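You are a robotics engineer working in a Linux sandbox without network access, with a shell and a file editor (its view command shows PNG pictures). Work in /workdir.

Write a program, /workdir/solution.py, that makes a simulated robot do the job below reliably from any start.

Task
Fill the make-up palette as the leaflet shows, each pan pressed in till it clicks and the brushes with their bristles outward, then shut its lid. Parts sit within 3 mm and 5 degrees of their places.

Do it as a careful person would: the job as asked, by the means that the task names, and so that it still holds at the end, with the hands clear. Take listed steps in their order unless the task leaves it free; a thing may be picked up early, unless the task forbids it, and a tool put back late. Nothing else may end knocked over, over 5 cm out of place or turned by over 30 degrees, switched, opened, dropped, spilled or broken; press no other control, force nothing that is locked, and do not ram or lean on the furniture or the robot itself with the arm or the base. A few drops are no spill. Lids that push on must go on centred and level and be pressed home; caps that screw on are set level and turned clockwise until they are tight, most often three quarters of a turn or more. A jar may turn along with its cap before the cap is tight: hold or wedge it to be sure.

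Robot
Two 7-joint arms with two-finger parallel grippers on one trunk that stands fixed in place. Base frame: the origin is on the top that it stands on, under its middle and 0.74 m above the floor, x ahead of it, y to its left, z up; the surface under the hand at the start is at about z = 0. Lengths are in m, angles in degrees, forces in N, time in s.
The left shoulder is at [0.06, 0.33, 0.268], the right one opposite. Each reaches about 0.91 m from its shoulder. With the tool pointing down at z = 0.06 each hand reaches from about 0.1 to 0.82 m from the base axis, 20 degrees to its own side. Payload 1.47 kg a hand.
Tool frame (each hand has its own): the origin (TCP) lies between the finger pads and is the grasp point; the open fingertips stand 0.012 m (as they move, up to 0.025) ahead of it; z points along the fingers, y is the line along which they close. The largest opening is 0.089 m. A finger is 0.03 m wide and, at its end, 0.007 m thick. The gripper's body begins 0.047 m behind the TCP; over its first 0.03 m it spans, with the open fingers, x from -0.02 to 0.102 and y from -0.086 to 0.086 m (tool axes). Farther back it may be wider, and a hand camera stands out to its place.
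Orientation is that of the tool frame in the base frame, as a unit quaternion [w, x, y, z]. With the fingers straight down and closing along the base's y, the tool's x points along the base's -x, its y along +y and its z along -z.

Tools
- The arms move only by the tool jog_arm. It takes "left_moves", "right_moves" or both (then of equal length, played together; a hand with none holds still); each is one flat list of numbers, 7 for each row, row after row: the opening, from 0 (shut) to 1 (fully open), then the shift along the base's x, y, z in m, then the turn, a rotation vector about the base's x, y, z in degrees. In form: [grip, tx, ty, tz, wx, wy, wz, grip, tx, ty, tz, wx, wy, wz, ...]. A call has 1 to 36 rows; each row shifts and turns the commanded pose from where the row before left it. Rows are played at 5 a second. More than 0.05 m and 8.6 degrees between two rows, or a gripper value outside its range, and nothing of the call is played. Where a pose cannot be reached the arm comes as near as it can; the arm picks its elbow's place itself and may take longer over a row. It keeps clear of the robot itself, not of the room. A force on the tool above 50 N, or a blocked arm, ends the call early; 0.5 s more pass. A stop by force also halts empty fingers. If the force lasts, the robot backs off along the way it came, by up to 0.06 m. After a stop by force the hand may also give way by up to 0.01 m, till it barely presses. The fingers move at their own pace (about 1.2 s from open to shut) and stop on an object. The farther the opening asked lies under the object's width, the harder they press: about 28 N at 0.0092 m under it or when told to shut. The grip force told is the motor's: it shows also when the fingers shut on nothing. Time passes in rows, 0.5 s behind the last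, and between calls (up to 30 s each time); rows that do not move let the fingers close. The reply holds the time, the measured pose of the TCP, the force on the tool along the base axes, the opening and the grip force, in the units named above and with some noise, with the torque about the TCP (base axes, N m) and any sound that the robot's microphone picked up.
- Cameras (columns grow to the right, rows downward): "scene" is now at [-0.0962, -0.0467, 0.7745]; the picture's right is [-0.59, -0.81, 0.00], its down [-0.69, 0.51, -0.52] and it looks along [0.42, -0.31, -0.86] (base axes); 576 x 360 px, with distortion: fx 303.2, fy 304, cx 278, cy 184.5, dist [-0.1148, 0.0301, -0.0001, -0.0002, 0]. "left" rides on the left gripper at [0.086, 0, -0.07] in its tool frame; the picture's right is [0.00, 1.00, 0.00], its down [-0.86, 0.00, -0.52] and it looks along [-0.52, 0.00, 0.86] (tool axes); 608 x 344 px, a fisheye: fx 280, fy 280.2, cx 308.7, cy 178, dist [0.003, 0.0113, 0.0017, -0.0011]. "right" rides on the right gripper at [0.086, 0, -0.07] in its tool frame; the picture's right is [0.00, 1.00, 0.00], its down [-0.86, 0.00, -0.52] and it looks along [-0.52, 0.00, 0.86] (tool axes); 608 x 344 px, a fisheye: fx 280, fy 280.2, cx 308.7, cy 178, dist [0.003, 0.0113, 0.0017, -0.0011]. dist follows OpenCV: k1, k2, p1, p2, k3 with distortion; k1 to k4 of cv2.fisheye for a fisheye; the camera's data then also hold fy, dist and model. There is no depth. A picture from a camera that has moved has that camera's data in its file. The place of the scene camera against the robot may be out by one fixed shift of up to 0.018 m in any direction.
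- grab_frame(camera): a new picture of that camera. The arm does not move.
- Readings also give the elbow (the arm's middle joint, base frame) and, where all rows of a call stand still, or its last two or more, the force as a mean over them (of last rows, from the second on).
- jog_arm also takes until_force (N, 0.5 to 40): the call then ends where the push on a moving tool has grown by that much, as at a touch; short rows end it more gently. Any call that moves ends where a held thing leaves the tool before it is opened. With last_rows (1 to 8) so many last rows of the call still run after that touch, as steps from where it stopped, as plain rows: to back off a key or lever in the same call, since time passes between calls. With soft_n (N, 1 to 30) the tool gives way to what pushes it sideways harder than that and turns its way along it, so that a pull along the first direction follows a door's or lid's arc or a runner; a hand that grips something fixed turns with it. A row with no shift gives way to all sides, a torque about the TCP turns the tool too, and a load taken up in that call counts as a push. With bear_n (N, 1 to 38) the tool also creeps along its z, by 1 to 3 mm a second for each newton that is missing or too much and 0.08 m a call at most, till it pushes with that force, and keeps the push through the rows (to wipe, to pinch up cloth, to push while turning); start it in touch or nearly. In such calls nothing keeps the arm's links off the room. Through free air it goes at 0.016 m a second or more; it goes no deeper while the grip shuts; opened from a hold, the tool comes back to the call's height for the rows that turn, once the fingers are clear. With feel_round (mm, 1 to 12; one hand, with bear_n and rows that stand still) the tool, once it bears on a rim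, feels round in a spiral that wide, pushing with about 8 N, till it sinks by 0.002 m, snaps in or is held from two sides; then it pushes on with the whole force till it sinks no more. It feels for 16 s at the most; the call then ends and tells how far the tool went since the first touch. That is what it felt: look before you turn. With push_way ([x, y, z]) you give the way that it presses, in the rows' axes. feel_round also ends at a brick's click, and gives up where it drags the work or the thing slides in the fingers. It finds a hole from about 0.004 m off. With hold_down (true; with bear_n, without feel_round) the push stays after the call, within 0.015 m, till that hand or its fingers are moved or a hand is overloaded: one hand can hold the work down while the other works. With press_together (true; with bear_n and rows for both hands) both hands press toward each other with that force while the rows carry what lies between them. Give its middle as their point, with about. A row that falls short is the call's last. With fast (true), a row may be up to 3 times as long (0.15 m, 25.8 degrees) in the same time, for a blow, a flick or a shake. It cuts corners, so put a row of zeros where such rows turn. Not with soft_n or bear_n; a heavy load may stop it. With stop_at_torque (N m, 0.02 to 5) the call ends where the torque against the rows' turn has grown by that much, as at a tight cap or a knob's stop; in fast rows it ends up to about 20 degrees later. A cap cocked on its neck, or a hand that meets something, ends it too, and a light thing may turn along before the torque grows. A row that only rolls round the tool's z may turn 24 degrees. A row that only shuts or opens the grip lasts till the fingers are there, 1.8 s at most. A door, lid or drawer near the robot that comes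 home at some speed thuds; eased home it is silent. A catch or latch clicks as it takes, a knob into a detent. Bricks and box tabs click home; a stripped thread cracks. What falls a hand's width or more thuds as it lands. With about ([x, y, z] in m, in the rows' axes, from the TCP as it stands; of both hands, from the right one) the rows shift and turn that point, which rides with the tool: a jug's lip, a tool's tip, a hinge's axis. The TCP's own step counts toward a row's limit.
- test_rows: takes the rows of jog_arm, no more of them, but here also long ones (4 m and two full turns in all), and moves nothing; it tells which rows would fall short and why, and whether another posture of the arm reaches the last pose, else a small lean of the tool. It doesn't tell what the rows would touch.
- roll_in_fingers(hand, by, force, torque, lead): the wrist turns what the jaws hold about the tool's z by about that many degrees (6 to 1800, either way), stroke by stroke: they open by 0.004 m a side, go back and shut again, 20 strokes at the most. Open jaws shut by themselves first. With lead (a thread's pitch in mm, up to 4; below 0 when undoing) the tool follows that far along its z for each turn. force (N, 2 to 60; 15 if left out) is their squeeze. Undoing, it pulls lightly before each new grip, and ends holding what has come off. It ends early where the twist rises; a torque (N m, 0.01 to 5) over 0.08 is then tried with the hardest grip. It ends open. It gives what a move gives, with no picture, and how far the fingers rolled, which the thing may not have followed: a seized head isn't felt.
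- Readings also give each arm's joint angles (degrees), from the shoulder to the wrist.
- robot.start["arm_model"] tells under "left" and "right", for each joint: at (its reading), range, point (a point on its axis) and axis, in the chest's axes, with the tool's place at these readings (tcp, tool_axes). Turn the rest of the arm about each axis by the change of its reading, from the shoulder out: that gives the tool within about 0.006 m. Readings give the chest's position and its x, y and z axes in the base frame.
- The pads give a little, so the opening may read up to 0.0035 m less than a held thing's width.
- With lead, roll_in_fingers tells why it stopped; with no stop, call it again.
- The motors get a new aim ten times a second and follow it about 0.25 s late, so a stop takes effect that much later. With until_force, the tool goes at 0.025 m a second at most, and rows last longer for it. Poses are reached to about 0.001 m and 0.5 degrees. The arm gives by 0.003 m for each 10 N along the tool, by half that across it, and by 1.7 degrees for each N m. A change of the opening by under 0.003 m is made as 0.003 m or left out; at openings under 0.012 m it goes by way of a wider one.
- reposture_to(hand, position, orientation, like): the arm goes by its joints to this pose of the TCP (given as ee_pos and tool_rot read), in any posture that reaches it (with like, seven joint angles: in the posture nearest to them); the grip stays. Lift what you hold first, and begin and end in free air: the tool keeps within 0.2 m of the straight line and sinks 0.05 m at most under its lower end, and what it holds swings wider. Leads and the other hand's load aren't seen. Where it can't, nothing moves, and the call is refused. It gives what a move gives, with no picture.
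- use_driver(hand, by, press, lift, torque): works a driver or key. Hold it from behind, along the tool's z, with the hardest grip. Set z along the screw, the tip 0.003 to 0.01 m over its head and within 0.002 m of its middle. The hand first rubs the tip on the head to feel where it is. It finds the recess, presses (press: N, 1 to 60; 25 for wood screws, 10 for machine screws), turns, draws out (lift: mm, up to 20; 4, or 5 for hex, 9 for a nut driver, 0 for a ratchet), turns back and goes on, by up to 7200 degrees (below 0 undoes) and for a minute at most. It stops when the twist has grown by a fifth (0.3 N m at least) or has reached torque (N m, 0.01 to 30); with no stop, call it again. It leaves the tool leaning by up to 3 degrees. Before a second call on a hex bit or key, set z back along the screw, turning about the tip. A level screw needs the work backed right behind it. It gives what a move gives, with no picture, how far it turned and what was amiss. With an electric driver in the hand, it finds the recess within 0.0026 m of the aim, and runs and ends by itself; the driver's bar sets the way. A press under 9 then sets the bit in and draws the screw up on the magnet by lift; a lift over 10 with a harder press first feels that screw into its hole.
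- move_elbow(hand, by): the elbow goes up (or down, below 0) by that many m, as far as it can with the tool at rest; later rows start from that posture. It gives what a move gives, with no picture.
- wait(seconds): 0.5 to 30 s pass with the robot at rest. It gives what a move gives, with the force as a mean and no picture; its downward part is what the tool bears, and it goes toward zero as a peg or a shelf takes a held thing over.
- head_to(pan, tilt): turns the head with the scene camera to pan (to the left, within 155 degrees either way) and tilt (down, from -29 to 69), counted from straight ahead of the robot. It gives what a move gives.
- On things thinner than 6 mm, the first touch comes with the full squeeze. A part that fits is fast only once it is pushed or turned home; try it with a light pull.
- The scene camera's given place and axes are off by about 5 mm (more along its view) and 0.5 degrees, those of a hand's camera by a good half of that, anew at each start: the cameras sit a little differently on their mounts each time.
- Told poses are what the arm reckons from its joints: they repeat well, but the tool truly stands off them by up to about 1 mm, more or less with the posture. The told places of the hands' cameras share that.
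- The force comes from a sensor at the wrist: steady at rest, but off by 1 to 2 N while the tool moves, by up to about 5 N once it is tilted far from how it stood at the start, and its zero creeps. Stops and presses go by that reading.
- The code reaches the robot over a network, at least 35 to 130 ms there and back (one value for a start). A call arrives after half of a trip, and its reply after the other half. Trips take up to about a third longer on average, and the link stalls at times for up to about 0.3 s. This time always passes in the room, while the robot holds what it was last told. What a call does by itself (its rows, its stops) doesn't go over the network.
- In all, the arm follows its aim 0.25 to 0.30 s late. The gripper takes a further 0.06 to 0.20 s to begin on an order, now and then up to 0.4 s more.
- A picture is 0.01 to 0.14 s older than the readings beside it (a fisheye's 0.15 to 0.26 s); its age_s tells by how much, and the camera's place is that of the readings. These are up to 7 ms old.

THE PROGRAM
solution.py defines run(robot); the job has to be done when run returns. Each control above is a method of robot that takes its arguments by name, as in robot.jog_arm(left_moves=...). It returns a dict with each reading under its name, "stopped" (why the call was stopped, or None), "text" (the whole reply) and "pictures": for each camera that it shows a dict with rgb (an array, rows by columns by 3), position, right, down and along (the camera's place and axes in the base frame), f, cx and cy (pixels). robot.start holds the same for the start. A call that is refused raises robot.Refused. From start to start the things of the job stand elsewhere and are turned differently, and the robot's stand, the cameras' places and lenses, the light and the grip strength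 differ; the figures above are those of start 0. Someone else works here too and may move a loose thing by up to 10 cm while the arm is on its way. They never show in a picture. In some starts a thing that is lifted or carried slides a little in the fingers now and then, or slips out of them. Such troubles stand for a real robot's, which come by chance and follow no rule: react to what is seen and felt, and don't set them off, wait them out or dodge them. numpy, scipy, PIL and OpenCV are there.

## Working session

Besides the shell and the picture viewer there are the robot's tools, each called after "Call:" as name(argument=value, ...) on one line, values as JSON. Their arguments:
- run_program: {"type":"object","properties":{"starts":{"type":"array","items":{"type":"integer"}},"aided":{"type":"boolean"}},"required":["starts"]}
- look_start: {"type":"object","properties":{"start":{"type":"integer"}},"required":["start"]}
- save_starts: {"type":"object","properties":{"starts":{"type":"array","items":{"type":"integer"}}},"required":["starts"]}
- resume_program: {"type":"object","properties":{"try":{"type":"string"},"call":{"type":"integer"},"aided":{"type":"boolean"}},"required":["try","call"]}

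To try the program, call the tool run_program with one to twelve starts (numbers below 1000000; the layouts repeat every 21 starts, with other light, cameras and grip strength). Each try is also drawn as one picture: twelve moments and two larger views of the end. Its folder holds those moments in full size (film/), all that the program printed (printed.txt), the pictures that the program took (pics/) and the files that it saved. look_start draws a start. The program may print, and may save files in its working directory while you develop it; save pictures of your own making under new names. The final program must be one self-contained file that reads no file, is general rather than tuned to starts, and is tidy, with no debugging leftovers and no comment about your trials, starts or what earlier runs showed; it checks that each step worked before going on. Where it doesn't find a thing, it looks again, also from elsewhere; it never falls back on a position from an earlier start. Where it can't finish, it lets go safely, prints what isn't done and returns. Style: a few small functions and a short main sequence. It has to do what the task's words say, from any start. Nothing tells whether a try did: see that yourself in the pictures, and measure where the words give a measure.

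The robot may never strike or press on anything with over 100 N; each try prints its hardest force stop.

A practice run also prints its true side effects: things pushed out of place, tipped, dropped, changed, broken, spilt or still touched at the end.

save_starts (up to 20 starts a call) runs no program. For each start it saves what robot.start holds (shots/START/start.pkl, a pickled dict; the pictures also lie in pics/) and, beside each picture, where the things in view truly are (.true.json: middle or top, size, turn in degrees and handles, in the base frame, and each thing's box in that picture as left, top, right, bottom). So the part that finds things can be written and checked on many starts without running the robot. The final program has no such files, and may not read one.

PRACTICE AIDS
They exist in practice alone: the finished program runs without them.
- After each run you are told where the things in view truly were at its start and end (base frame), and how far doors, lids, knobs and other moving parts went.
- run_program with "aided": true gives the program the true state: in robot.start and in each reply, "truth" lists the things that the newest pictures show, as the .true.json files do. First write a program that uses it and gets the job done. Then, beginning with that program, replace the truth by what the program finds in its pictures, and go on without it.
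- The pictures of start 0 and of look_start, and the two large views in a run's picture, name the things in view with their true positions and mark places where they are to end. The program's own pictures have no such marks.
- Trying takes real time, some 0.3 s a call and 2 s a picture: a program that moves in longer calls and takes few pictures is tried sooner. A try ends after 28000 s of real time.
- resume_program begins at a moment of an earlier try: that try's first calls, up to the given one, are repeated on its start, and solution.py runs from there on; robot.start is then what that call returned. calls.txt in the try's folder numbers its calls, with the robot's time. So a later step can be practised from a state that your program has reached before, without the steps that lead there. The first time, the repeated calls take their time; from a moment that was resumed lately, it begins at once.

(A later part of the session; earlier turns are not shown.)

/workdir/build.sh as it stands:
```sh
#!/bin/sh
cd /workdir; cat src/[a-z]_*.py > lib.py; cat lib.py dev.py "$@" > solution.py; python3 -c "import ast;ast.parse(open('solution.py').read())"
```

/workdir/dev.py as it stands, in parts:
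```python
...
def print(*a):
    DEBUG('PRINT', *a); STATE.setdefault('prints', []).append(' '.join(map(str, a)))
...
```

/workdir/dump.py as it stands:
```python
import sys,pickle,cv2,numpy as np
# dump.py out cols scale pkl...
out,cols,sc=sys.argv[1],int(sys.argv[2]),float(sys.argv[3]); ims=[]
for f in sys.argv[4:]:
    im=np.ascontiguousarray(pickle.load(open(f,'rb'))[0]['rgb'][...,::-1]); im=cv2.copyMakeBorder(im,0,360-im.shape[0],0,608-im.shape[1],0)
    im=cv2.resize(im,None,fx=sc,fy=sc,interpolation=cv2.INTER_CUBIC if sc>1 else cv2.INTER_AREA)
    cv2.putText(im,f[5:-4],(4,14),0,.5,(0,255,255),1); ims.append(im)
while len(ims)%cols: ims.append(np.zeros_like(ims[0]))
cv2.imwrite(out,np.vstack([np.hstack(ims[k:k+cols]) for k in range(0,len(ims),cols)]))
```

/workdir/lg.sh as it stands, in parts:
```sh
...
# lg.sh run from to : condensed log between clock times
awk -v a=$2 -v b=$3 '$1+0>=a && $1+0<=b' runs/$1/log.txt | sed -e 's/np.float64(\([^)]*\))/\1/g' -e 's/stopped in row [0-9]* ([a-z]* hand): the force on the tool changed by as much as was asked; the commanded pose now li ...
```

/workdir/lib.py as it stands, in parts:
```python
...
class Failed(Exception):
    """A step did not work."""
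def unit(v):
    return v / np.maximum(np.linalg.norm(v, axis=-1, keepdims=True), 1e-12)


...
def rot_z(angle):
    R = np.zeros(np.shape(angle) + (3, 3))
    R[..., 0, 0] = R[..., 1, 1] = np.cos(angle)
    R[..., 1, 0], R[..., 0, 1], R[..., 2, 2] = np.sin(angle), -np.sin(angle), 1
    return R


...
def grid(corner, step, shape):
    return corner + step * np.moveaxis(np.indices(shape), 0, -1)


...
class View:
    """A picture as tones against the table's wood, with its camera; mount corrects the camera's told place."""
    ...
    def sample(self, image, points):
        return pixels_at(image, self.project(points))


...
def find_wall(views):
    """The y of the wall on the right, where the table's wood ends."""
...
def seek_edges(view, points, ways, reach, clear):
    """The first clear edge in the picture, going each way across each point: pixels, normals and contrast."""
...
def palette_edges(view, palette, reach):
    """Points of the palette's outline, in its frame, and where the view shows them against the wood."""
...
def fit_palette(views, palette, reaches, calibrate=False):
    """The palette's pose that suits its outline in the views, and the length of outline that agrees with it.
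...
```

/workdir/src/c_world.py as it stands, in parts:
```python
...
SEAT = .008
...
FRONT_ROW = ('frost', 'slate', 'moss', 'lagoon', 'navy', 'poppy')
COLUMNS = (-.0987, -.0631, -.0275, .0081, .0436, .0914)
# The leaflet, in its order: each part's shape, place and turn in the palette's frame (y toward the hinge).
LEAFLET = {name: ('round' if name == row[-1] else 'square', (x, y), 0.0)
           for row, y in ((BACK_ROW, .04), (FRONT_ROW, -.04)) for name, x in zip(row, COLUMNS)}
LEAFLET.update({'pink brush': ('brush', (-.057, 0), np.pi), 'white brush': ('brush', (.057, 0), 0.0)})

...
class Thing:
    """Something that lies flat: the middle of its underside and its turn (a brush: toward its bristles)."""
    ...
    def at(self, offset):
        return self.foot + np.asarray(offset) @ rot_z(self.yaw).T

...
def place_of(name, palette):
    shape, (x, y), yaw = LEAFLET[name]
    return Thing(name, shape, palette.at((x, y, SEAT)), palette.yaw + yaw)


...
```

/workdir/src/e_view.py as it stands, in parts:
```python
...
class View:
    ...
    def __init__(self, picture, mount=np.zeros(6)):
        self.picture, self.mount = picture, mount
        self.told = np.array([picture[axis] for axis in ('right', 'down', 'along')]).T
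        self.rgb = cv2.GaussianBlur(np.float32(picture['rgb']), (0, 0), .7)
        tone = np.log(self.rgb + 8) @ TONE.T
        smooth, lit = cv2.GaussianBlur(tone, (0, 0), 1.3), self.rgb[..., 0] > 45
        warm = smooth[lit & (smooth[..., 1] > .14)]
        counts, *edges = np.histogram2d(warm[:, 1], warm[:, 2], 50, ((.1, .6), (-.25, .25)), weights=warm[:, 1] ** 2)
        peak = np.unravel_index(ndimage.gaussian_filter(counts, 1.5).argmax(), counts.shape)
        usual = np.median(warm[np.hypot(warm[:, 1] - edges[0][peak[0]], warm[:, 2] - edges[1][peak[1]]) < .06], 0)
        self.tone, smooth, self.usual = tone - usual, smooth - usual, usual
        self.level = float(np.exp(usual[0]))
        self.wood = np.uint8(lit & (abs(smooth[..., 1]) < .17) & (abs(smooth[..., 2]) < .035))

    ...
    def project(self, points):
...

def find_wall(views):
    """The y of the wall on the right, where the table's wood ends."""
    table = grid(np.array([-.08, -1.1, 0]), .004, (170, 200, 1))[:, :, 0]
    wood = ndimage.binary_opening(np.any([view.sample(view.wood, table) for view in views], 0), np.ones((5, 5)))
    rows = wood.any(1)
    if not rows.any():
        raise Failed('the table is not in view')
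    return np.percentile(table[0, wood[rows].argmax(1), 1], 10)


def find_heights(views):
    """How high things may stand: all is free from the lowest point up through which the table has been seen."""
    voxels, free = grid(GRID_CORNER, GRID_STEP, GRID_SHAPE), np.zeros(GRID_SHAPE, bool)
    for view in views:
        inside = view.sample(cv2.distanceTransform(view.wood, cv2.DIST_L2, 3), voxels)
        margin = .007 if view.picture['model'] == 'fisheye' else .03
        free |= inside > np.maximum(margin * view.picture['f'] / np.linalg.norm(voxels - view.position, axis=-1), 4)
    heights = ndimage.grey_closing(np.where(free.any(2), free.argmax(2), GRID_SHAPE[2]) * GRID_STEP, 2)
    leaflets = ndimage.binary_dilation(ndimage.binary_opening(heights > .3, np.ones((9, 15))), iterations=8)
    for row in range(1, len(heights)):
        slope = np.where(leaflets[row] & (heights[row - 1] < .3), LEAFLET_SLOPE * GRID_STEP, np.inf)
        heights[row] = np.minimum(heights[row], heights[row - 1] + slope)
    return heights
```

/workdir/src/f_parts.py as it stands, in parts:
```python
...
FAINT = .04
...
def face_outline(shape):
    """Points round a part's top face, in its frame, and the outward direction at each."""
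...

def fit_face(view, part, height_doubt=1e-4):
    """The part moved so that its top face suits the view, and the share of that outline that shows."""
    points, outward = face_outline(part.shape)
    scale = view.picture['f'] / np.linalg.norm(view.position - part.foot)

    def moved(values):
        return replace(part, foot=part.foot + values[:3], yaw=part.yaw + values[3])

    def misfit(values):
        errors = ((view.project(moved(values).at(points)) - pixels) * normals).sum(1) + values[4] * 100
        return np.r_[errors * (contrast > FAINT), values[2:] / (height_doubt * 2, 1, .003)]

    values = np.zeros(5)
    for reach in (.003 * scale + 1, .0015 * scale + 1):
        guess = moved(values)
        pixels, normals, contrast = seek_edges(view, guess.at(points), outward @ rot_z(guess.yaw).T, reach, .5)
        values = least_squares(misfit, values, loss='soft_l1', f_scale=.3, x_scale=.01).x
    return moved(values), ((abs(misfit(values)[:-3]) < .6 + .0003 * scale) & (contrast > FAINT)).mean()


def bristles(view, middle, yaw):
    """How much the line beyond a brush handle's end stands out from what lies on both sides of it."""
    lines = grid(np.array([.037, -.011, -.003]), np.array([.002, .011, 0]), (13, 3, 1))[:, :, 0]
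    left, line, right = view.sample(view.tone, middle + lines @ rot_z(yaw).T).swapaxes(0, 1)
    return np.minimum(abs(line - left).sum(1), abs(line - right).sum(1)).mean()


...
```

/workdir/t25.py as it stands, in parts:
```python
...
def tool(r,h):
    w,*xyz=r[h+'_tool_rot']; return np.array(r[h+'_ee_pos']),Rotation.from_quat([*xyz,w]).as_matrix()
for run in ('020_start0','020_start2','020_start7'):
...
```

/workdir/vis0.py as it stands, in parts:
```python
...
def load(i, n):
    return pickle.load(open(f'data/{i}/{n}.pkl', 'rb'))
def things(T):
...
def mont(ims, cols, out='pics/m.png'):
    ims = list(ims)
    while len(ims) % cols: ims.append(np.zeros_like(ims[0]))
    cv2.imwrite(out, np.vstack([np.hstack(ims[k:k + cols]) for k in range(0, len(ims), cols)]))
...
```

View /workdir/pics/m.png

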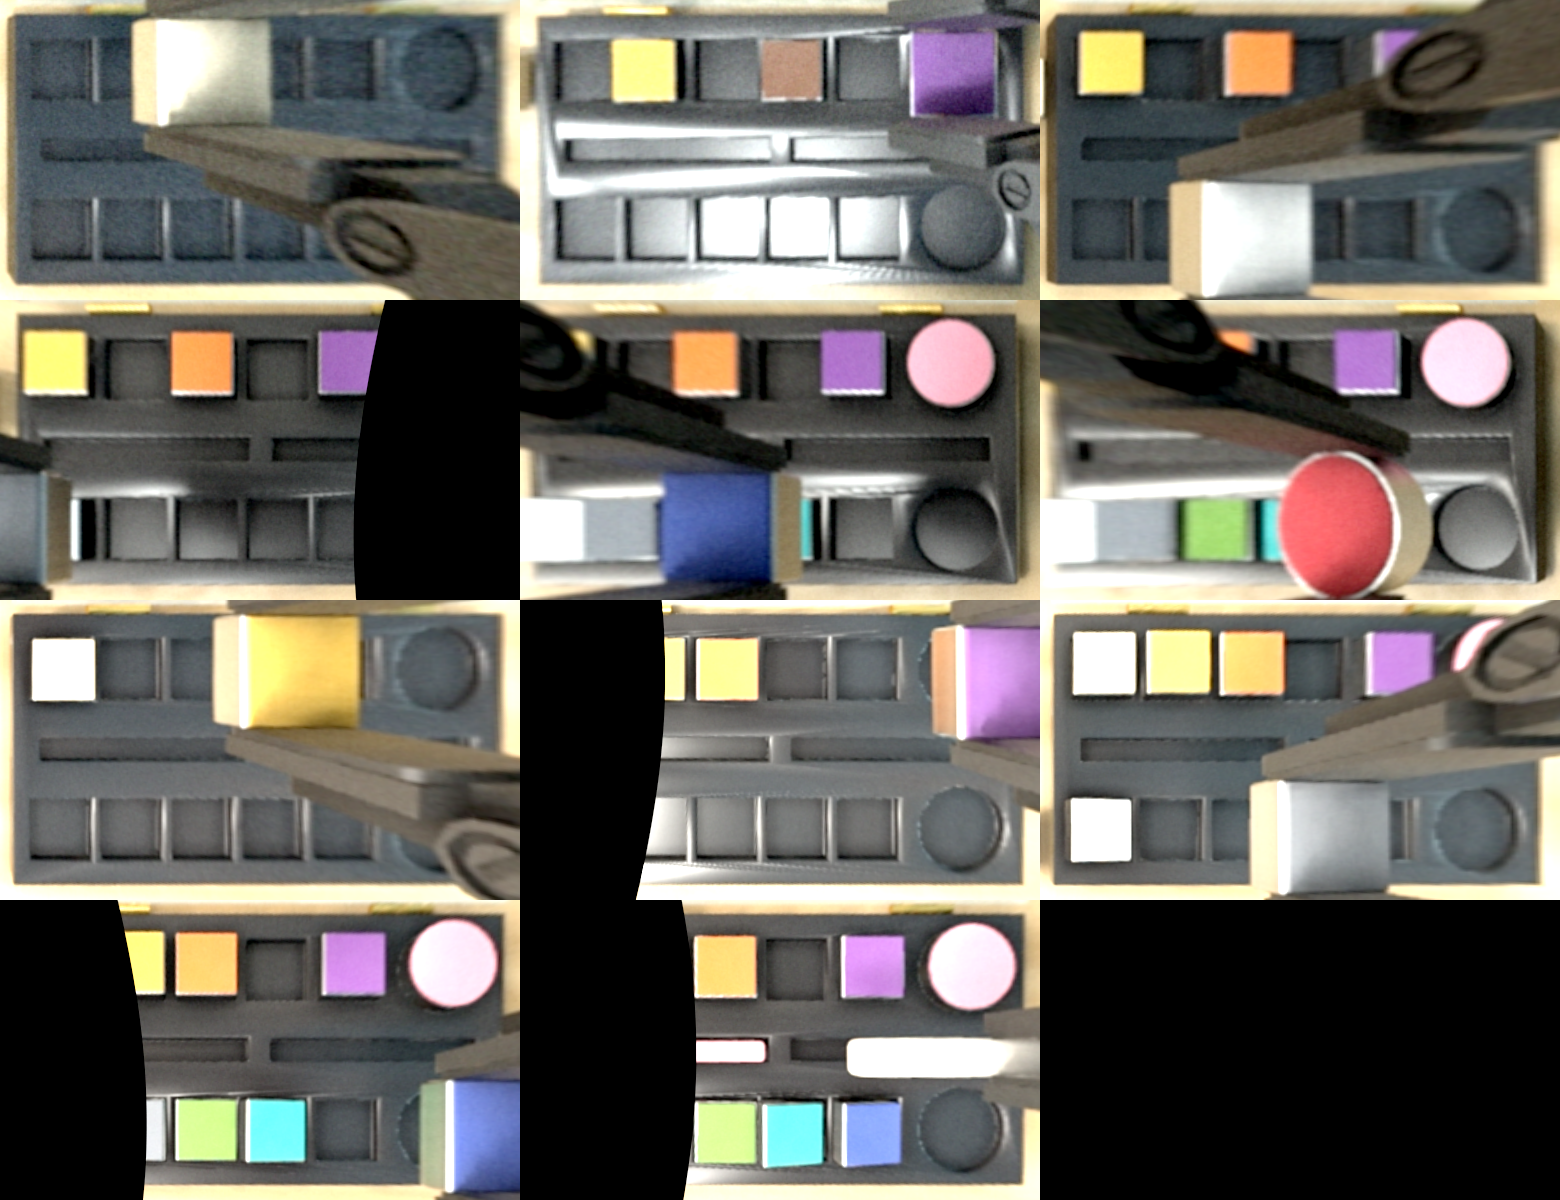

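```bash
cd /workdir; cat > t27.py <<'E'
from vis0 import *
import sys
ims=[]
for run in sys.argv[1:]:
    V=[]
    for f in sorted(glob.glob(f'runs/{run}/p0[012]*_aim_*.pkl'))[:15]:
        p,r,t,w=pickle.load(open(f,'rb')); V.append(View(p))
    w=pickle.load(open(sorted(glob.glob(f'runs/{run}/p0*.pkl'))[22],'rb'))[3]
    for v,f in zip(V,sorted(glob.glob(f'runs/{run}/p0[012]*_aim_*.pkl'))): v.mount=pickle.load(open(sorted(glob.glob(f'runs/{run}/p0[2-9]*_'+f.split('_')[-1]))[-1],'rb'))[3]['mount']
    print(run,w['wall'],[round(find_wall([v]),3) for v in V])
    table = grid(np.array([-.08, -.95, 0]), .002, (340, 250, 1))[:, :, 0]
    for v in V[:3]:
        im=v.sample(np.ascontiguousarray(v.picture['rgb']),table)[...,::-1].copy(); m=v.sample(v.wood,table)
        im[(m>0)&(cv2.erode(m,np.ones((3,3)))==0)]=(0,0,255); ims.append(im)
mont(ims,6)
E
python3 t27.py 020_start7 020_start0; python3 dump.py pics/m2.png 3 1 runs/020_start7/p00[678]*.pkl runs/020_start0/p00[678]*.pkl; python3 -c "
import cv2,numpy as np
a=cv2.imread('/workdir/pics/m.png');b=cv2.imread('/workdir/pics/m2.png');a=cv2.resize(a,(b.shape[1],int(a.shape[0]*b.shape[1]/a.shape[1])));cv2.imwrite('/workdir/pics/m.png',np.vstack([a,b]))"
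```

```text
Traceback (most recent call last):
  File "/workdir/t27.py", line 10, in <module>
    print(run,w['wall'],[round(find_wall([v]),3) for v in V])
                               ~~~~~~~~~^^^^^
  File "/workdir/lib.py", line 550, in find_wall
    raise Failed('the table is not in view')
lib.Failed: the table is not in view
```

View /workdir/pics/m.png

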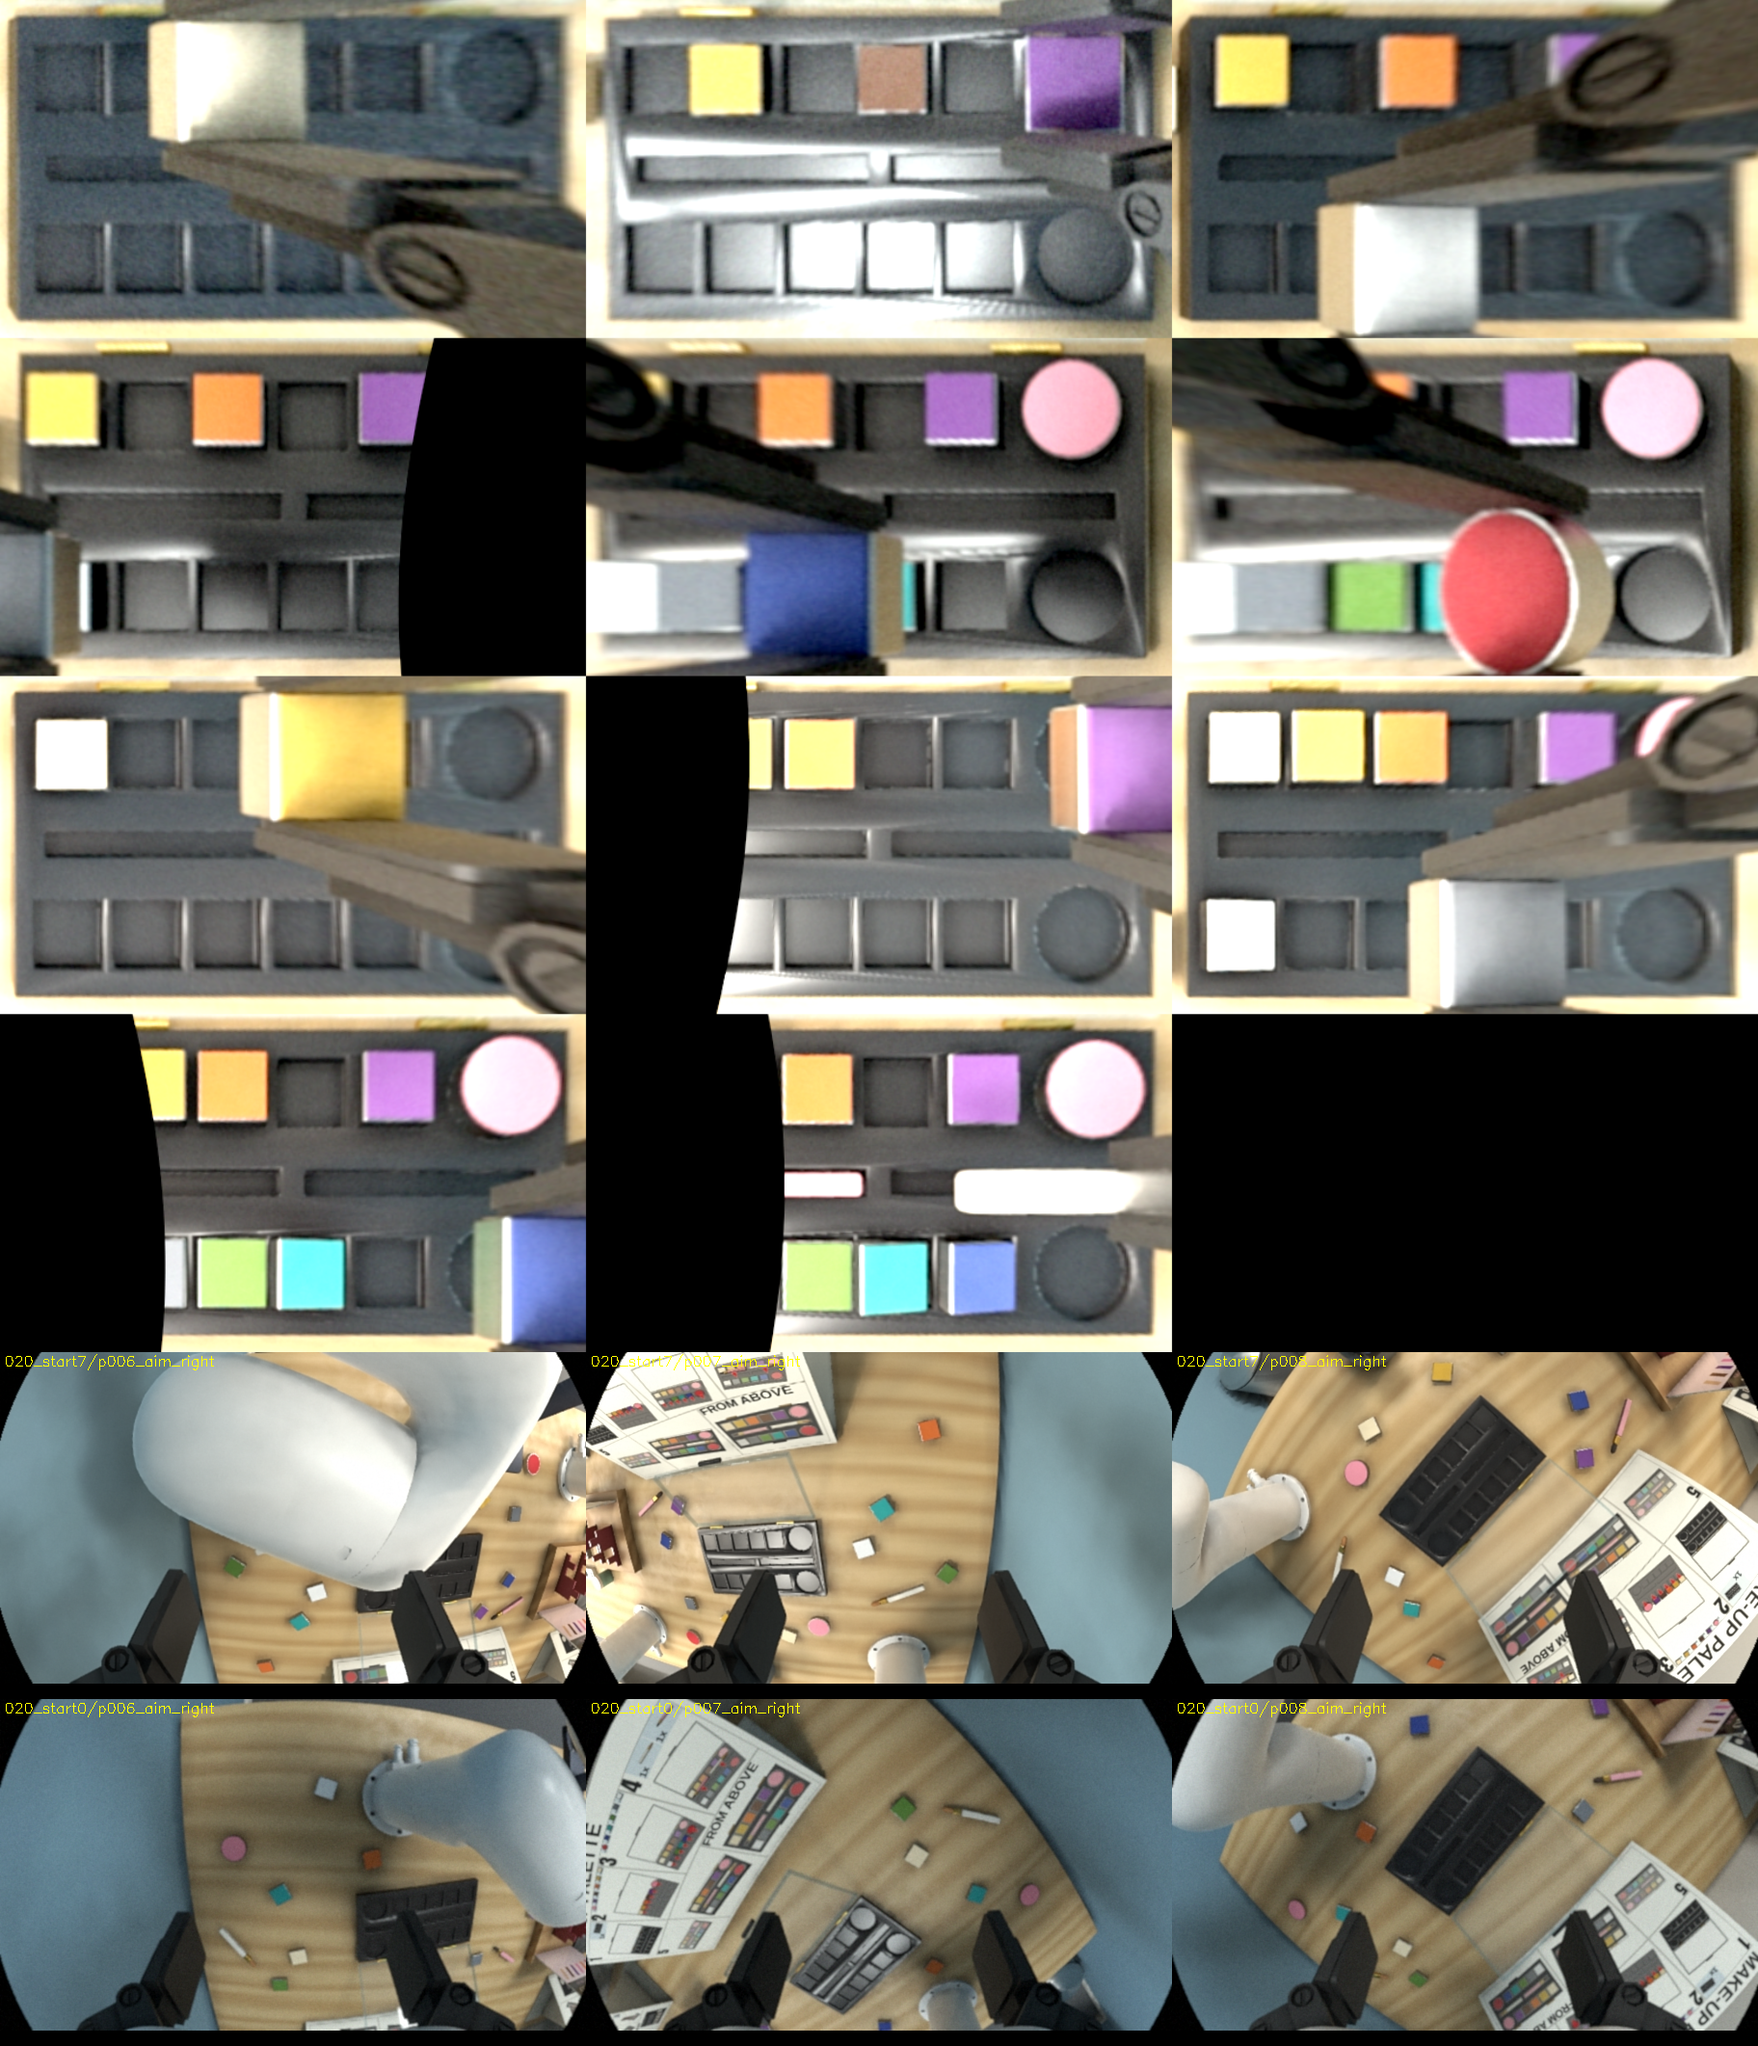

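```bash
cd /workdir; cat > t27.py <<'E'
from vis0 import *
import sys
def fw(V):
    try: return round(find_wall(V),3)
    except Failed: return None
for run in sys.argv[1:]:
    F=sorted(glob.glob(f'runs/{run}/p0[012]*_aim_*.pkl'))[:15]
    V=[View(pickle.load(open(f,'rb'))[0]) for f in F]
    for v,f in zip(V,F): v.mount=pickle.load(open(sorted(glob.glob(f'runs/{run}/p0*_'+f.split('_')[-1]))[-1],'rb'))[3]['mount']
    print(run,fw(V),[(f[-18:-14],fw([v])) for v,f in zip(V,F)])
E
python3 t27.py 020_start7 020_start0 020_start2 025_start4 025_start5 025_start6 025_start16 025_start17 | sed 's/np.float64//g'; grep -h "survey wall" runs/025_start*/log.txt | cut -c1-60
```

```text
020_start7 -0.524 [('p006', (-0.484)), ('p007', (-0.524)), ('p008', (-0.48)), ('/p00', (-0.476)), ('/p01', (-0.48)), ('/p01', (-0.472)), ('/p01', (-0.484)), ('/p01', None), ('/p01', (-0.48)), ('/p01', (-0.488)), ('/p01', (-0.48)), ('p017', None), ('p018', (-0.48)), ('p019', (-0.48)), ('p020', (-0.48))]
020_start0 -0.7 [('p006', (-0.684)), ('p007', (-0.684)), ('p008', (-0.684)), ('/p00', (-0.68)), ('/p01', (-0.684)), ('/p01', (-0.508)), ('/p01', (-0.344)), ('/p01', (-0.508)), ('/p01', (-0.68)), ('/p01', (-0.68)), ('/p01', (-0.68)), ('p017', (-0.444)), ('p018', (-0.684)), ('p019', (-0.704)), ('p020', (-0.68))]
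020_start2 -0.488 [('p006', (-0.484)), ('p007', (-0.484)), ('p008', None), ('/p00', (-0.484)), ('/p01', None), ('/p01', (-0.48)), ('/p01', (-0.472)), ('/p01', None), ('/p01', (-0.48)), ('/p01', (-0.48)), ('/p01', (-0.484)), ('p017', None), ('p018', (-0.484)), ('p019', (-0.488)), ('p020', (-0.48))]
025_start4 -0.788 [('p006', (-0.78)), ('p007', (-0.78)), ('p008', (-0.78)), ('/p00', (-0.788)), ('/p01', (-0.427)), ('/p01', (-0.588)), ('/p01', None), ('p013', (-0.652)), ('p014', (-0.78)), ('p015', (-0.78)), ('p016', (-0.776))]
025_start5 -0.784 [('p006', (-0.784)), ('p007', (-0.78)), ('p008', (-0.78)), ('/p00', (-0.776)), ('/p01', (-0.776)), ('/p01', (-0.592)), ('/p01', None), ('/p01', (-0.641))]
025_start6 -0.684 [('p006', (-0.684)), ('p007', (-0.684)), ('p008', (-0.68)), ('/p00', (-0.676)), ('/p01', (-0.324)), ('/p01', (-0.484)), ('/p01', None), ('p013', (-0.56)), ('p014', (-0.684)), ('p015', (-0.68)), ('p016', (-0.68))]
025_start16 -0.788 [('p006', (-0.788)), ('p007', (-0.78)), ('p008', (-0.78)), ('/p00', (-0.52)), ('/p01', (-0.784)), ('/p01', (-0.59)), ('/p01', None), ('/p01', (-0.784)), ('/p01', (-0.776)), ('/p01', (-0.776)), ('/p01', (-0.756))]
025_start17 -0.784 [('p006', (-0.784)), ('p007', (-0.78)), ('p008', (-0.784)), ('/p00', (-0.78)), ('/p01', (-0.764)), ('/p01', (-0.78)), ('/p01', (-0.776)), ('/p01', (-0.684))]
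  84.6 survey wall -0.772 palette err [ 0.3 -1.3  0. ] -0.2 
  81.7 survey wall -0.788 palette err [ 0.6 -0.7  0. ] -0.2 
  65.1 survey wall -0.784 palette err [-0.2 -0.4  0. ] -0.2 
 164.5 survey wall -0.784 palette err [-1.5  0.4  0. ] -0.2 
  61.0 survey wall -0.784 palette err [-1.2 -1.   0. ] -0.2 
  93.0 survey wall -0.684 palette err [-0.1 -1.1  0. ] -0.3 
```

```bash
cd /workdir; cat > t28.py <<'E'
from vis0 import *
import sys
ims=[]
for f in sys.argv[1:]:
    v=View(pickle.load(open(f,'rb'))[0]); im=v.picture['rgb'][...,::-1].copy(); m=v.wood
    im[(m>0)&(cv2.erode(m,np.ones((3,3)))==0)]=(0,0,255); im[(m>0)&(v.tone[...,0]<-.7)]=(0,255,0); ims.append(im[:344,:576])
mont(ims,2)
E
python3 t27.py 025_start0 | sed 's/np.float64//g'; python3 t28.py runs/020_start7/p007*.pkl runs/020_start0/p019*.pkl runs/025_start0/p00[6-9]*.pkl runs/020_start0/p02[24]*.pkl
```

```text
025_start0 -0.756 [('p006', (-0.684)), ('p007', (-0.68)), ('p008', (-0.676)), ('/p00', (-0.668)), ('/p01', (-0.68)), ('/p01', (-0.492)), ('/p01', (-0.344)), ('/p01', (-0.496)), ('/p01', (-0.676)), ('/p01', (-0.672)), ('/p01', (-0.672)), ('p017', (-0.528)), ('p018', (-0.672)), ('p019', (-0.76)), ('p020', (-0.676))]
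```

View /workdir/pics/m.png

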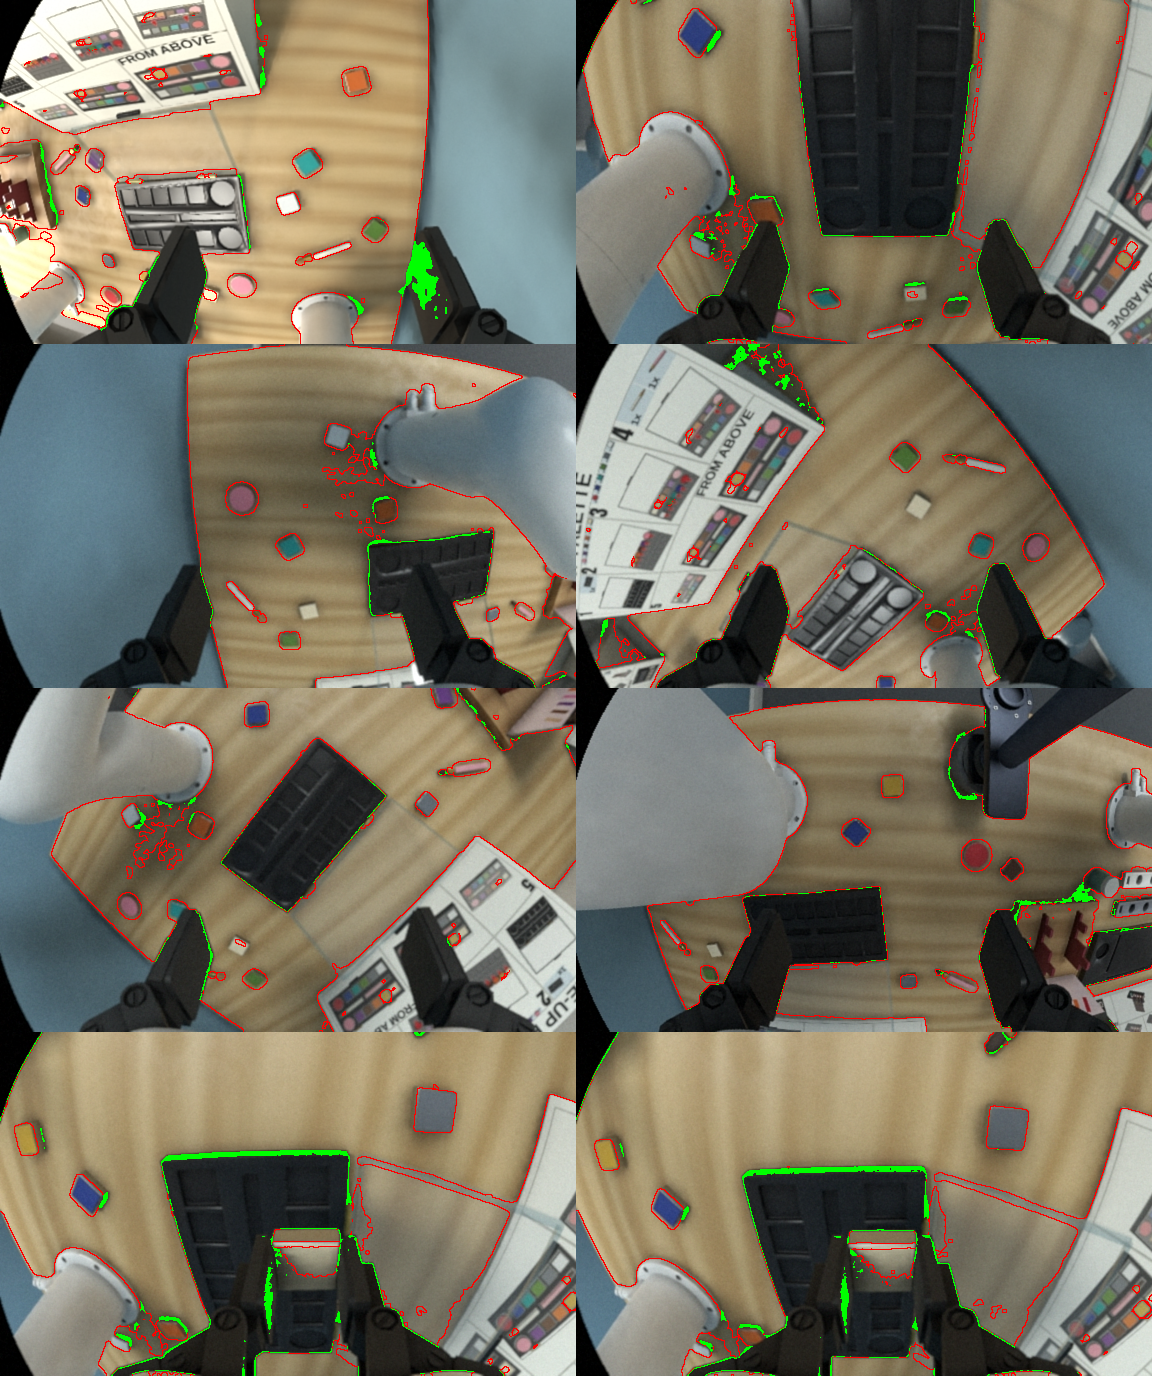

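```bash
cd /workdir; python3 - <<'E'
import re
def sub(f,a,b):
    s=open(f).read(); assert s.count(a)==1,(f,a,s.count(a)); open(f,'w').write(s.replace(a,b))
sub('src/c_world.py','COLUMNS = (-.0987, -.0631, -.0275, .0081, .0436, .0914)','COLUMNS = (-.098, -.0625, -.027, .0085, .044, .091)')
sub('src/c_world.py',"(-.057, 0), np.pi), 'white brush': ('brush', (.057, 0)","(-.058, 0), np.pi), 'white brush': ('brush', (.058, 0)")
sub('src/e_view.py',"self.tone, smooth, self.usual = tone - usual, smooth - usual, usual","self.tone, smooth = tone - usual, smooth - usual")
sub('src/e_view.py',"np.uint8(lit & (abs(smooth[..., 1]) < .17)","np.uint8(lit & (smooth[..., 0] > -.7) & (abs(smooth[..., 1]) < .17)")
s=open('src/e_view.py').read()
a=s.index('def find_wall'); b=s.index('def find_heights')
s=s[:a]+'''def find_wall(views, needed):
    """The y of the wall on the right: the farthest line that so many views show as the end of the wood."""
    table, ends = grid(np.array([-.08, -1.1, 0]), .004, (170, 200, 1))[:, :, 0], []
    for view in views:
        wood = ndimage.binary_opening(view.sample(view.wood, table), np.ones((5, 5)))
        if wood.any():
            ends.append(np.percentile(table[0, wood[wood.any(1)].argmax(1), 1], 10))
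    if len(ends) < needed:
        raise Failed('the table is not in view')
    return sorted(ends)[needed - 1]


'''+s[b:]
open('src/e_view.py','w').write(s)
s=open('src/f_parts.py').read()
a=s.index('def fit_face'); b=s.index('def bristles')
s=s[:a]+'''def fit_face(view, part):
    """The part moved so that its top face suits the view, and the share of that outline that shows."""
    points, outward = face_outline(part.shape)
    scale = view.picture['f'] / np.linalg.norm(view.position - part.foot)

    def moved(values):
        return replace(part, foot=part.foot + (*values[:2], 0), yaw=part.yaw + values[2])

    def misfit(values):
        errors = ((view.project(moved(values).at(points)) - pixels) * normals).sum(1) + values[3] * 100
        return np.r_[errors * (contrast > FAINT), values[2:] / (1, .003)]

    values = np.zeros(4)
    for reach in (.003 * scale + 1, .0015 * scale + 1):
        guess = moved(values)
        pixels, normals, contrast = seek_edges(view, guess.at(points), outward @ rot_z(guess.yaw).T, reach, .5)
        values = least_squares(misfit, values, loss='soft_l1', f_scale=.3, x_scale=.01).x
    return moved(values), ((abs(misfit(values)[:-2]) < .6 + .0003 * scale) & (contrast > FAINT)).mean()


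'''+s[b:]
open('src/f_parts.py','w').write(s)
E
./build.sh; cat > t29.py <<'E'
from vis0 import *
def tool(r,h):
    w,*xyz=r[h+'_tool_rot']; return np.array(r[h+'_ee_pos']),Rotation.from_quat([*xyz,w]).as_matrix()
import sys
rows=[]
for f in sorted(glob.glob(sys.argv[1])):
    p,r,t,w=pickle.load(open(f,'rb')); h=f.split('_')[-1][:-4]; P,R=tool(r,h); v=View(p,w['mount']); T=things(t)
    if 'palette' not in T: continue
    pal,out=fit_palette([v],Thing('palette','palette',*w['palette']),(14,7,3,2))
    A=rot_z(np.arctan2(R[1,1],R[0,1])+np.pi/2+np.pi); A=np.c_[unit(R[:,0]*(1,1,0)),R[:,1],Z]
    res=[]
    for x in t:
        k=x['name'].split()[0]
        if k in LEAFLET and x['name'].endswith(' pan') and abs(x['centre'][2]-.014)<1e-4 and x['tilt']==0:
            name=min(LEAFLET,key=lambda n:np.linalg.norm(place_of(n,pal).foot-T[k].foot)); pl=place_of(name,pal); o=(pl.foot-P)@A
            if -.012<o[0]<.06:
                part,share=fit_face(v,replace(pl,foot=pl.foot*(1,1,0)+SEAT*Z))
                if share>.7: res.append((np.round(o[:2]*1e3).astype(int).tolist(),np.round((part.foot-pl.foot)@A*1e3,1)[:2].tolist()))
    u=((P-pal.foot)@rot_z(pal.yaw))[0]*np.sign(A[:,0]@rot_z(pal.yaw)[:,0])
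    rows.append((f,u,out,pal.foot[2],res,(pal.foot-T['palette'].foot)@A))
last=None
for f,u,out,z,res,e in rows:
    key=(f[5:16],f[-9:],round(u,2))
    if key!=last: print(f[14:20],f[-8:-4],'u%4d'%(u*1e3),'out%3d'%(out*1e3),'z%.1f'%(z*1e3),np.round(e[:2]*1e3,1),res)
    last=key
A=np.array([r[1] for row in rows for r in row[4]]); print(len(A),A.mean(0),A.std(0))
E
python3 t29.py 'runs/020_start*/p*_insert_*.pkl'
```

```text
0/p022 ight u  99 out 78 z0.2 [-1.   0.5] []
0/p023 ight u 118 out 66 z0.3 [-1.  1.] []
0/p024 ight u 111 out 73 z-0.1 [-0.6  0.6] []
0/p027 ight u  96 out 78 z0.0 [-0.7  1. ] []
0/p028 ight u 124 out 64 z0.0 [-1.   0.8] []
0/p032 ight u  96 out 78 z0.1 [-0.6  1.5] []
0/p034 left u -63 out 60 z0.2 [ 1.8 -2. ] []
0/p046 ight u  -4 out 84 z-0.1 [-0.9  0.3] []
0/p047 ight u  -9 out 88 z0.2 [-1.2  0.8] []
0/p053 ight u -88 out 70 z3.2 [-6.4  2.8] []
2/p022 ight u  97 out 98 z1.5 [1.3 1. ] []
2/p024 ight u  64 out108 z0.5 [-0.8  0.2] []
2/p030 ight u 122 out 65 z1.2 [1.  1.4] []
2/p032 left u -23 out 80 z-0.4 [ 1.2 -1.1] []
2/p044 ight u -43 out 48 z-0.2 [0.3 0.1] []
2/p046 left u -79 out 73 z0.3 [ 0.9 -0.5] []
2/p048 left u 102 out100 z0.4 [ 0.7 -1.1] [([-5, 80], [0.9, 0.1])]
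2/p049 left u 106 out102 z-0.1 [ 1.  -0.4] [([-8, 82], [1.1, -0.0])]
2/p052 left u -60 out 32 z0.8 [-4.5 -1.6] [([34, -83], [5.1, 0.4])]
2/p053 left u -42 out 20 z0.8 [-8.6 -1.1] []
2/p058 left u -64 out 32 z0.7 [ 0.2 -1.1] [([38, -79], [0.3, 0.4])]
2/p060 left u -54 out 20 z-0.1 [ 3.9 -2. ] [([28, -85], [-3.0, 0.8])]
2/p065 left u -65 out 28 z0.8 [ 0.8 -1.7] [([39, -78], [-0.0, 0.4])]
2/p071 left u -61 out 32 z-0.0 [ 0.4 -1.3] [([34, -83], [0.5, 0.8])]
2/p072 left u -66 out 20 z0.5 [ 5.  -1.8] [([39, -83], [-3.5, 0.6])]
2/p090 left u -57 out 44 z0.4 [ 0.1 -1.8] [([30, -83], [0.5, 0.6])]
2/p095 ight u  44 out 93 z-1.0 [0.2 0.4] [([54, 79], [3.2, -0.9])]
2/p096 ight u  82 out 74 z0.4 [2.5 0.9] [([16, 82], [0.9, -0.3])]
2/p100 ight u   5 out 36 z0.6 [ 0.3 -2.1] []
2/p103 left u  40 out 36 z0.8 [ 4.5 -1.7] [([51, -80], [-3.7, -0.1])]
2/p104 left u  47 out 28 z-0.3 [ 3.7 -0.7] [([43, -82], [-3.7, 0.5])]
2/p105 left u  44 out 24 z1.2 [ 4.9 -1.4] [([45, -84], [-4.2, -0.1])]
2/p109 left u  45 out 36 z-0.0 [ 4.6 -1.9] [([45, -83], [-4.0, 0.4])]
2/p115 left u  41 out 28 z1.0 [ 4.1 -1.8] [([50, -81], [-4.2, -0.1])]
2/p116 left u  47 out 16 z1.4 [ 5.1 -2.6] [([43, -83], [-4.3, -0.4])]
2/p121 left u  40 out 36 z1.0 [ 4.5 -1.9] [([50, -79], [-4.2, -0.2])]
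2/p122 left u  46 out 20 z0.2 [ 4.6 -1.8] [([44, -83], [-4.7, 0.2])]
2/p127 left u  39 out 36 z1.1 [ 5.  -1.7] [([52, -80], [-4.5, -0.1])]
2/p133 left u  45 out 24 z-0.5 [ 5.5 -1. ] [([46, -83], [-4.5, 0.6])]
2/p134 left u  39 out 28 z0.4 [ 5.4 -2. ] [([51, -85], [-4.6, 0.0])]
2/p145 left u  48 out 28 z0.5 [ 5.7 -1.9] [([43, -82], [-5.1, 0.1])]
2/p151 left u  88 out 64 z1.3 [ 4.9 -1.9] [([2, -80], [-5.1, -0.3])]
2/p158 left u -55 out 48 z0.6 [-0.3 -1.7] [([28, -40], [0.5, 0.3])]
7/p024 left u  86 out 64 z1.0 [-2.4  1.4] []
7/p026 left u  61 out104 z0.2 [-2.  -0.3] [([36, -1], [2.4, -0.1])]
7/p027 left u  67 out 94 z0.2 [-0.1 -0.3] [([30, 1], [0.8, -0.1])]
7/p029 ight u  29 out113 z0.5 [-0.3  1.1] []
7/p046 ight u -29 out  0 z0.1 [-90.2   0.1] []
7/p053 ight u -48 out 44 z4.2 [4.  3.4] []
7/p055 ight u -43 out 40 z-0.2 [-1.   0.6] []
7/p058 ight u -49 out 44 z3.6 [3.1 2.6] []
7/p059 ight u -40 out 36 z-0.1 [-0.3  1.6] []
7/p067 left u -92 out 76 z-0.4 [0.7 2.2] [([49, 1], [-0.4, -0.3])]
7/p069 left u 103 out100 z0.7 [0.9 0.6] [([-5, 79], [0.5, -0.0])]
7/p070 left u 106 out104 z1.3 [-0.9  0.4] [([-8, 81], [0.4, 0.3])]
7/p071 left u 103 out101 z0.6 [0.2 0.7] [([-4, 82], [0.9, -0.1])]
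7/p075 left u 106 out104 z0.8 [-0.5 -0. ] [([-8, 81], [0.5, -0.0])]
7/p077 ight u  66 out101 z0.0 [-2.1  0.9] [([32, 80], [2.4, -0.3])]
7/p079 ight u  62 out104 z-0.2 [-1.9  0.9] [([35, 83], [2.0, -0.4])]
7/p081 ight u -38 out 36 z0.1 [-0.3 -0.3] [([12, -80], [0.4, 0.7])]
7/p083 left u  -8 out 72 z-0.1 [0.2 1. ] [([35, 81], [0.5, -0.6]), ([35, 1], [0.4, -0.1])]
7/p084 left u   8 out 68 z0.3 [0.8 0.2] [([19, 82], [0.4, -0.5]), ([18, 2], [0.8, -0.2])]
7/p085 left u  -2 out 68 z0.7 [-0.3  0.1] [([29, 82], [0.6, -0.3]), ([29, 2], [0.7, -0.2])]
7/p088 left u  -7 out 72 z0.8 [-0.3  0.5] [([34, 80], [0.4, -0.2]), ([35, 0], [0.3, -0.3])]
7/p090 left u  25 out113 z0.2 [ 0.2 -0.3] [([1, 81], [1.0, -0.5]), ([1, 1], [0.1, -0.3])]
7/p093 left u  -6 out 72 z1.6 [-0.1  0.4] [([34, 81], [-0.0, 0.2]), ([34, 1], [0.0, -0.2])]
7/p094 left u   5 out 68 z1.2 [0.1 1. ] [([21, 82], [0.4, -0.0]), ([21, 2], [0.6, -0.3])]
7/p095 left u  -4 out 68 z1.1 [-0.1  0.7] [([30, 82], [0.3, -0.1]), ([32, 2], [0.5, -0.1])]
7/p098 left u  -5 out 72 z1.1 [0.4 0.1] [([33, 81], [0.1, -0.1]), ([33, 1], [-0.0, -0.3])]
7/p099 left u   5 out 68 z1.3 [-0.4  0.6] [([22, 81], [0.3, 0.1]), ([22, 1], [-0.5, -0.3])]
7/p101 left u -43 out 48 z1.3 [-0.2  0.6] [([0, 81], [0.7, -0.2])]
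7/p102 left u -32 out 36 z1.6 [-0.4  0.5] [([60, 80], [0.5, 0.0]), ([-11, 81], [0.4, -0.0]), ([59, 0], [0.4, -0.2])]
7/p103 left u -36 out 44 z1.0 [-0.1  0. ] [([-7, 81], [0.7, -0.4])]
7/p107 left u -32 out 36 z1.1 [-0.9  0.4] [([60, 82], [0.4, -0.2]), ([-11, 82], [0.6, -0.3]), ([60, 2], [0.9, -0.2])]
7/p108 left u -38 out 44 z1.1 [-1.  1.] [([-5, 81], [0.9, -0.3])]
7/p116 ight u -60 out 16 z-0.3 [ 4.1 -0.5] [([34, -39], [-3.6, 0.6]), ([34, 41], [-1.5, -0.6])]
7/p121 ight u  59 out120 z-0.0 [-1.4  0.8] [([39, 40], [2.0, -0.1])]
7/p122 ight u  53 out125 z-0.2 [-1.2  0.1] [([44, 41], [1.5, -0.2])]
7/p124 left u -61 out 84 z-0.4 [ 0.7 -0.4] [([17, 40], [0.9, -0.5])]
7/p134 left u -54 out 80 z0.7 [-0.3  0.2] [([11, 40], [0.9, -0.3])]
7/p135 left u -60 out 80 z-0.1 [-0.1  0.3] [([16, 42], [1.0, -0.5])]
7/p139 left u -54 out 80 z2.2 [-0.5  1.4] [([11, 42], [-0.5, 0.0])]
7/p140 left u -55 out 56 z0.2 [-0.1  1.1] [([11, 41], [0.9, -0.4])]
116 [-0.55862069 -0.05517241] [2.27626694 0.33639694]
```

```bash
cd /workdir; cat > t30.py <<'E'
from vis0 import *
import sys
ims=[]
for a in sys.argv[1:]:
    f=glob.glob(f'runs/{a}_*')[0]; p,r,t,w=pickle.load(open(f,'rb')); v=View(p,w['mount']); T=things(t)
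    pal,out=fit_palette([v],Thing('palette','palette',*w['palette']),(14,7,3,2))
    pts,px,n=palette_edges(v,pal,2); k=2
    im=cv2.resize(np.uint8(255*(p['rgb'][...,::-1]/255)**.7),None,fx=k,fy=k,interpolation=cv2.INTER_CUBIC)
    for q in px: cv2.circle(im,tuple(np.int32(q*k+k/2)),1,(0,255,0),-1)
    ims.append(im[:,k*110:k*510])
mont(ims,2)
E
python3 t30.py 020_start2/p103 020_start2/p052 020_start7/p053 020_start7/p077
```

```text
(no output)
```

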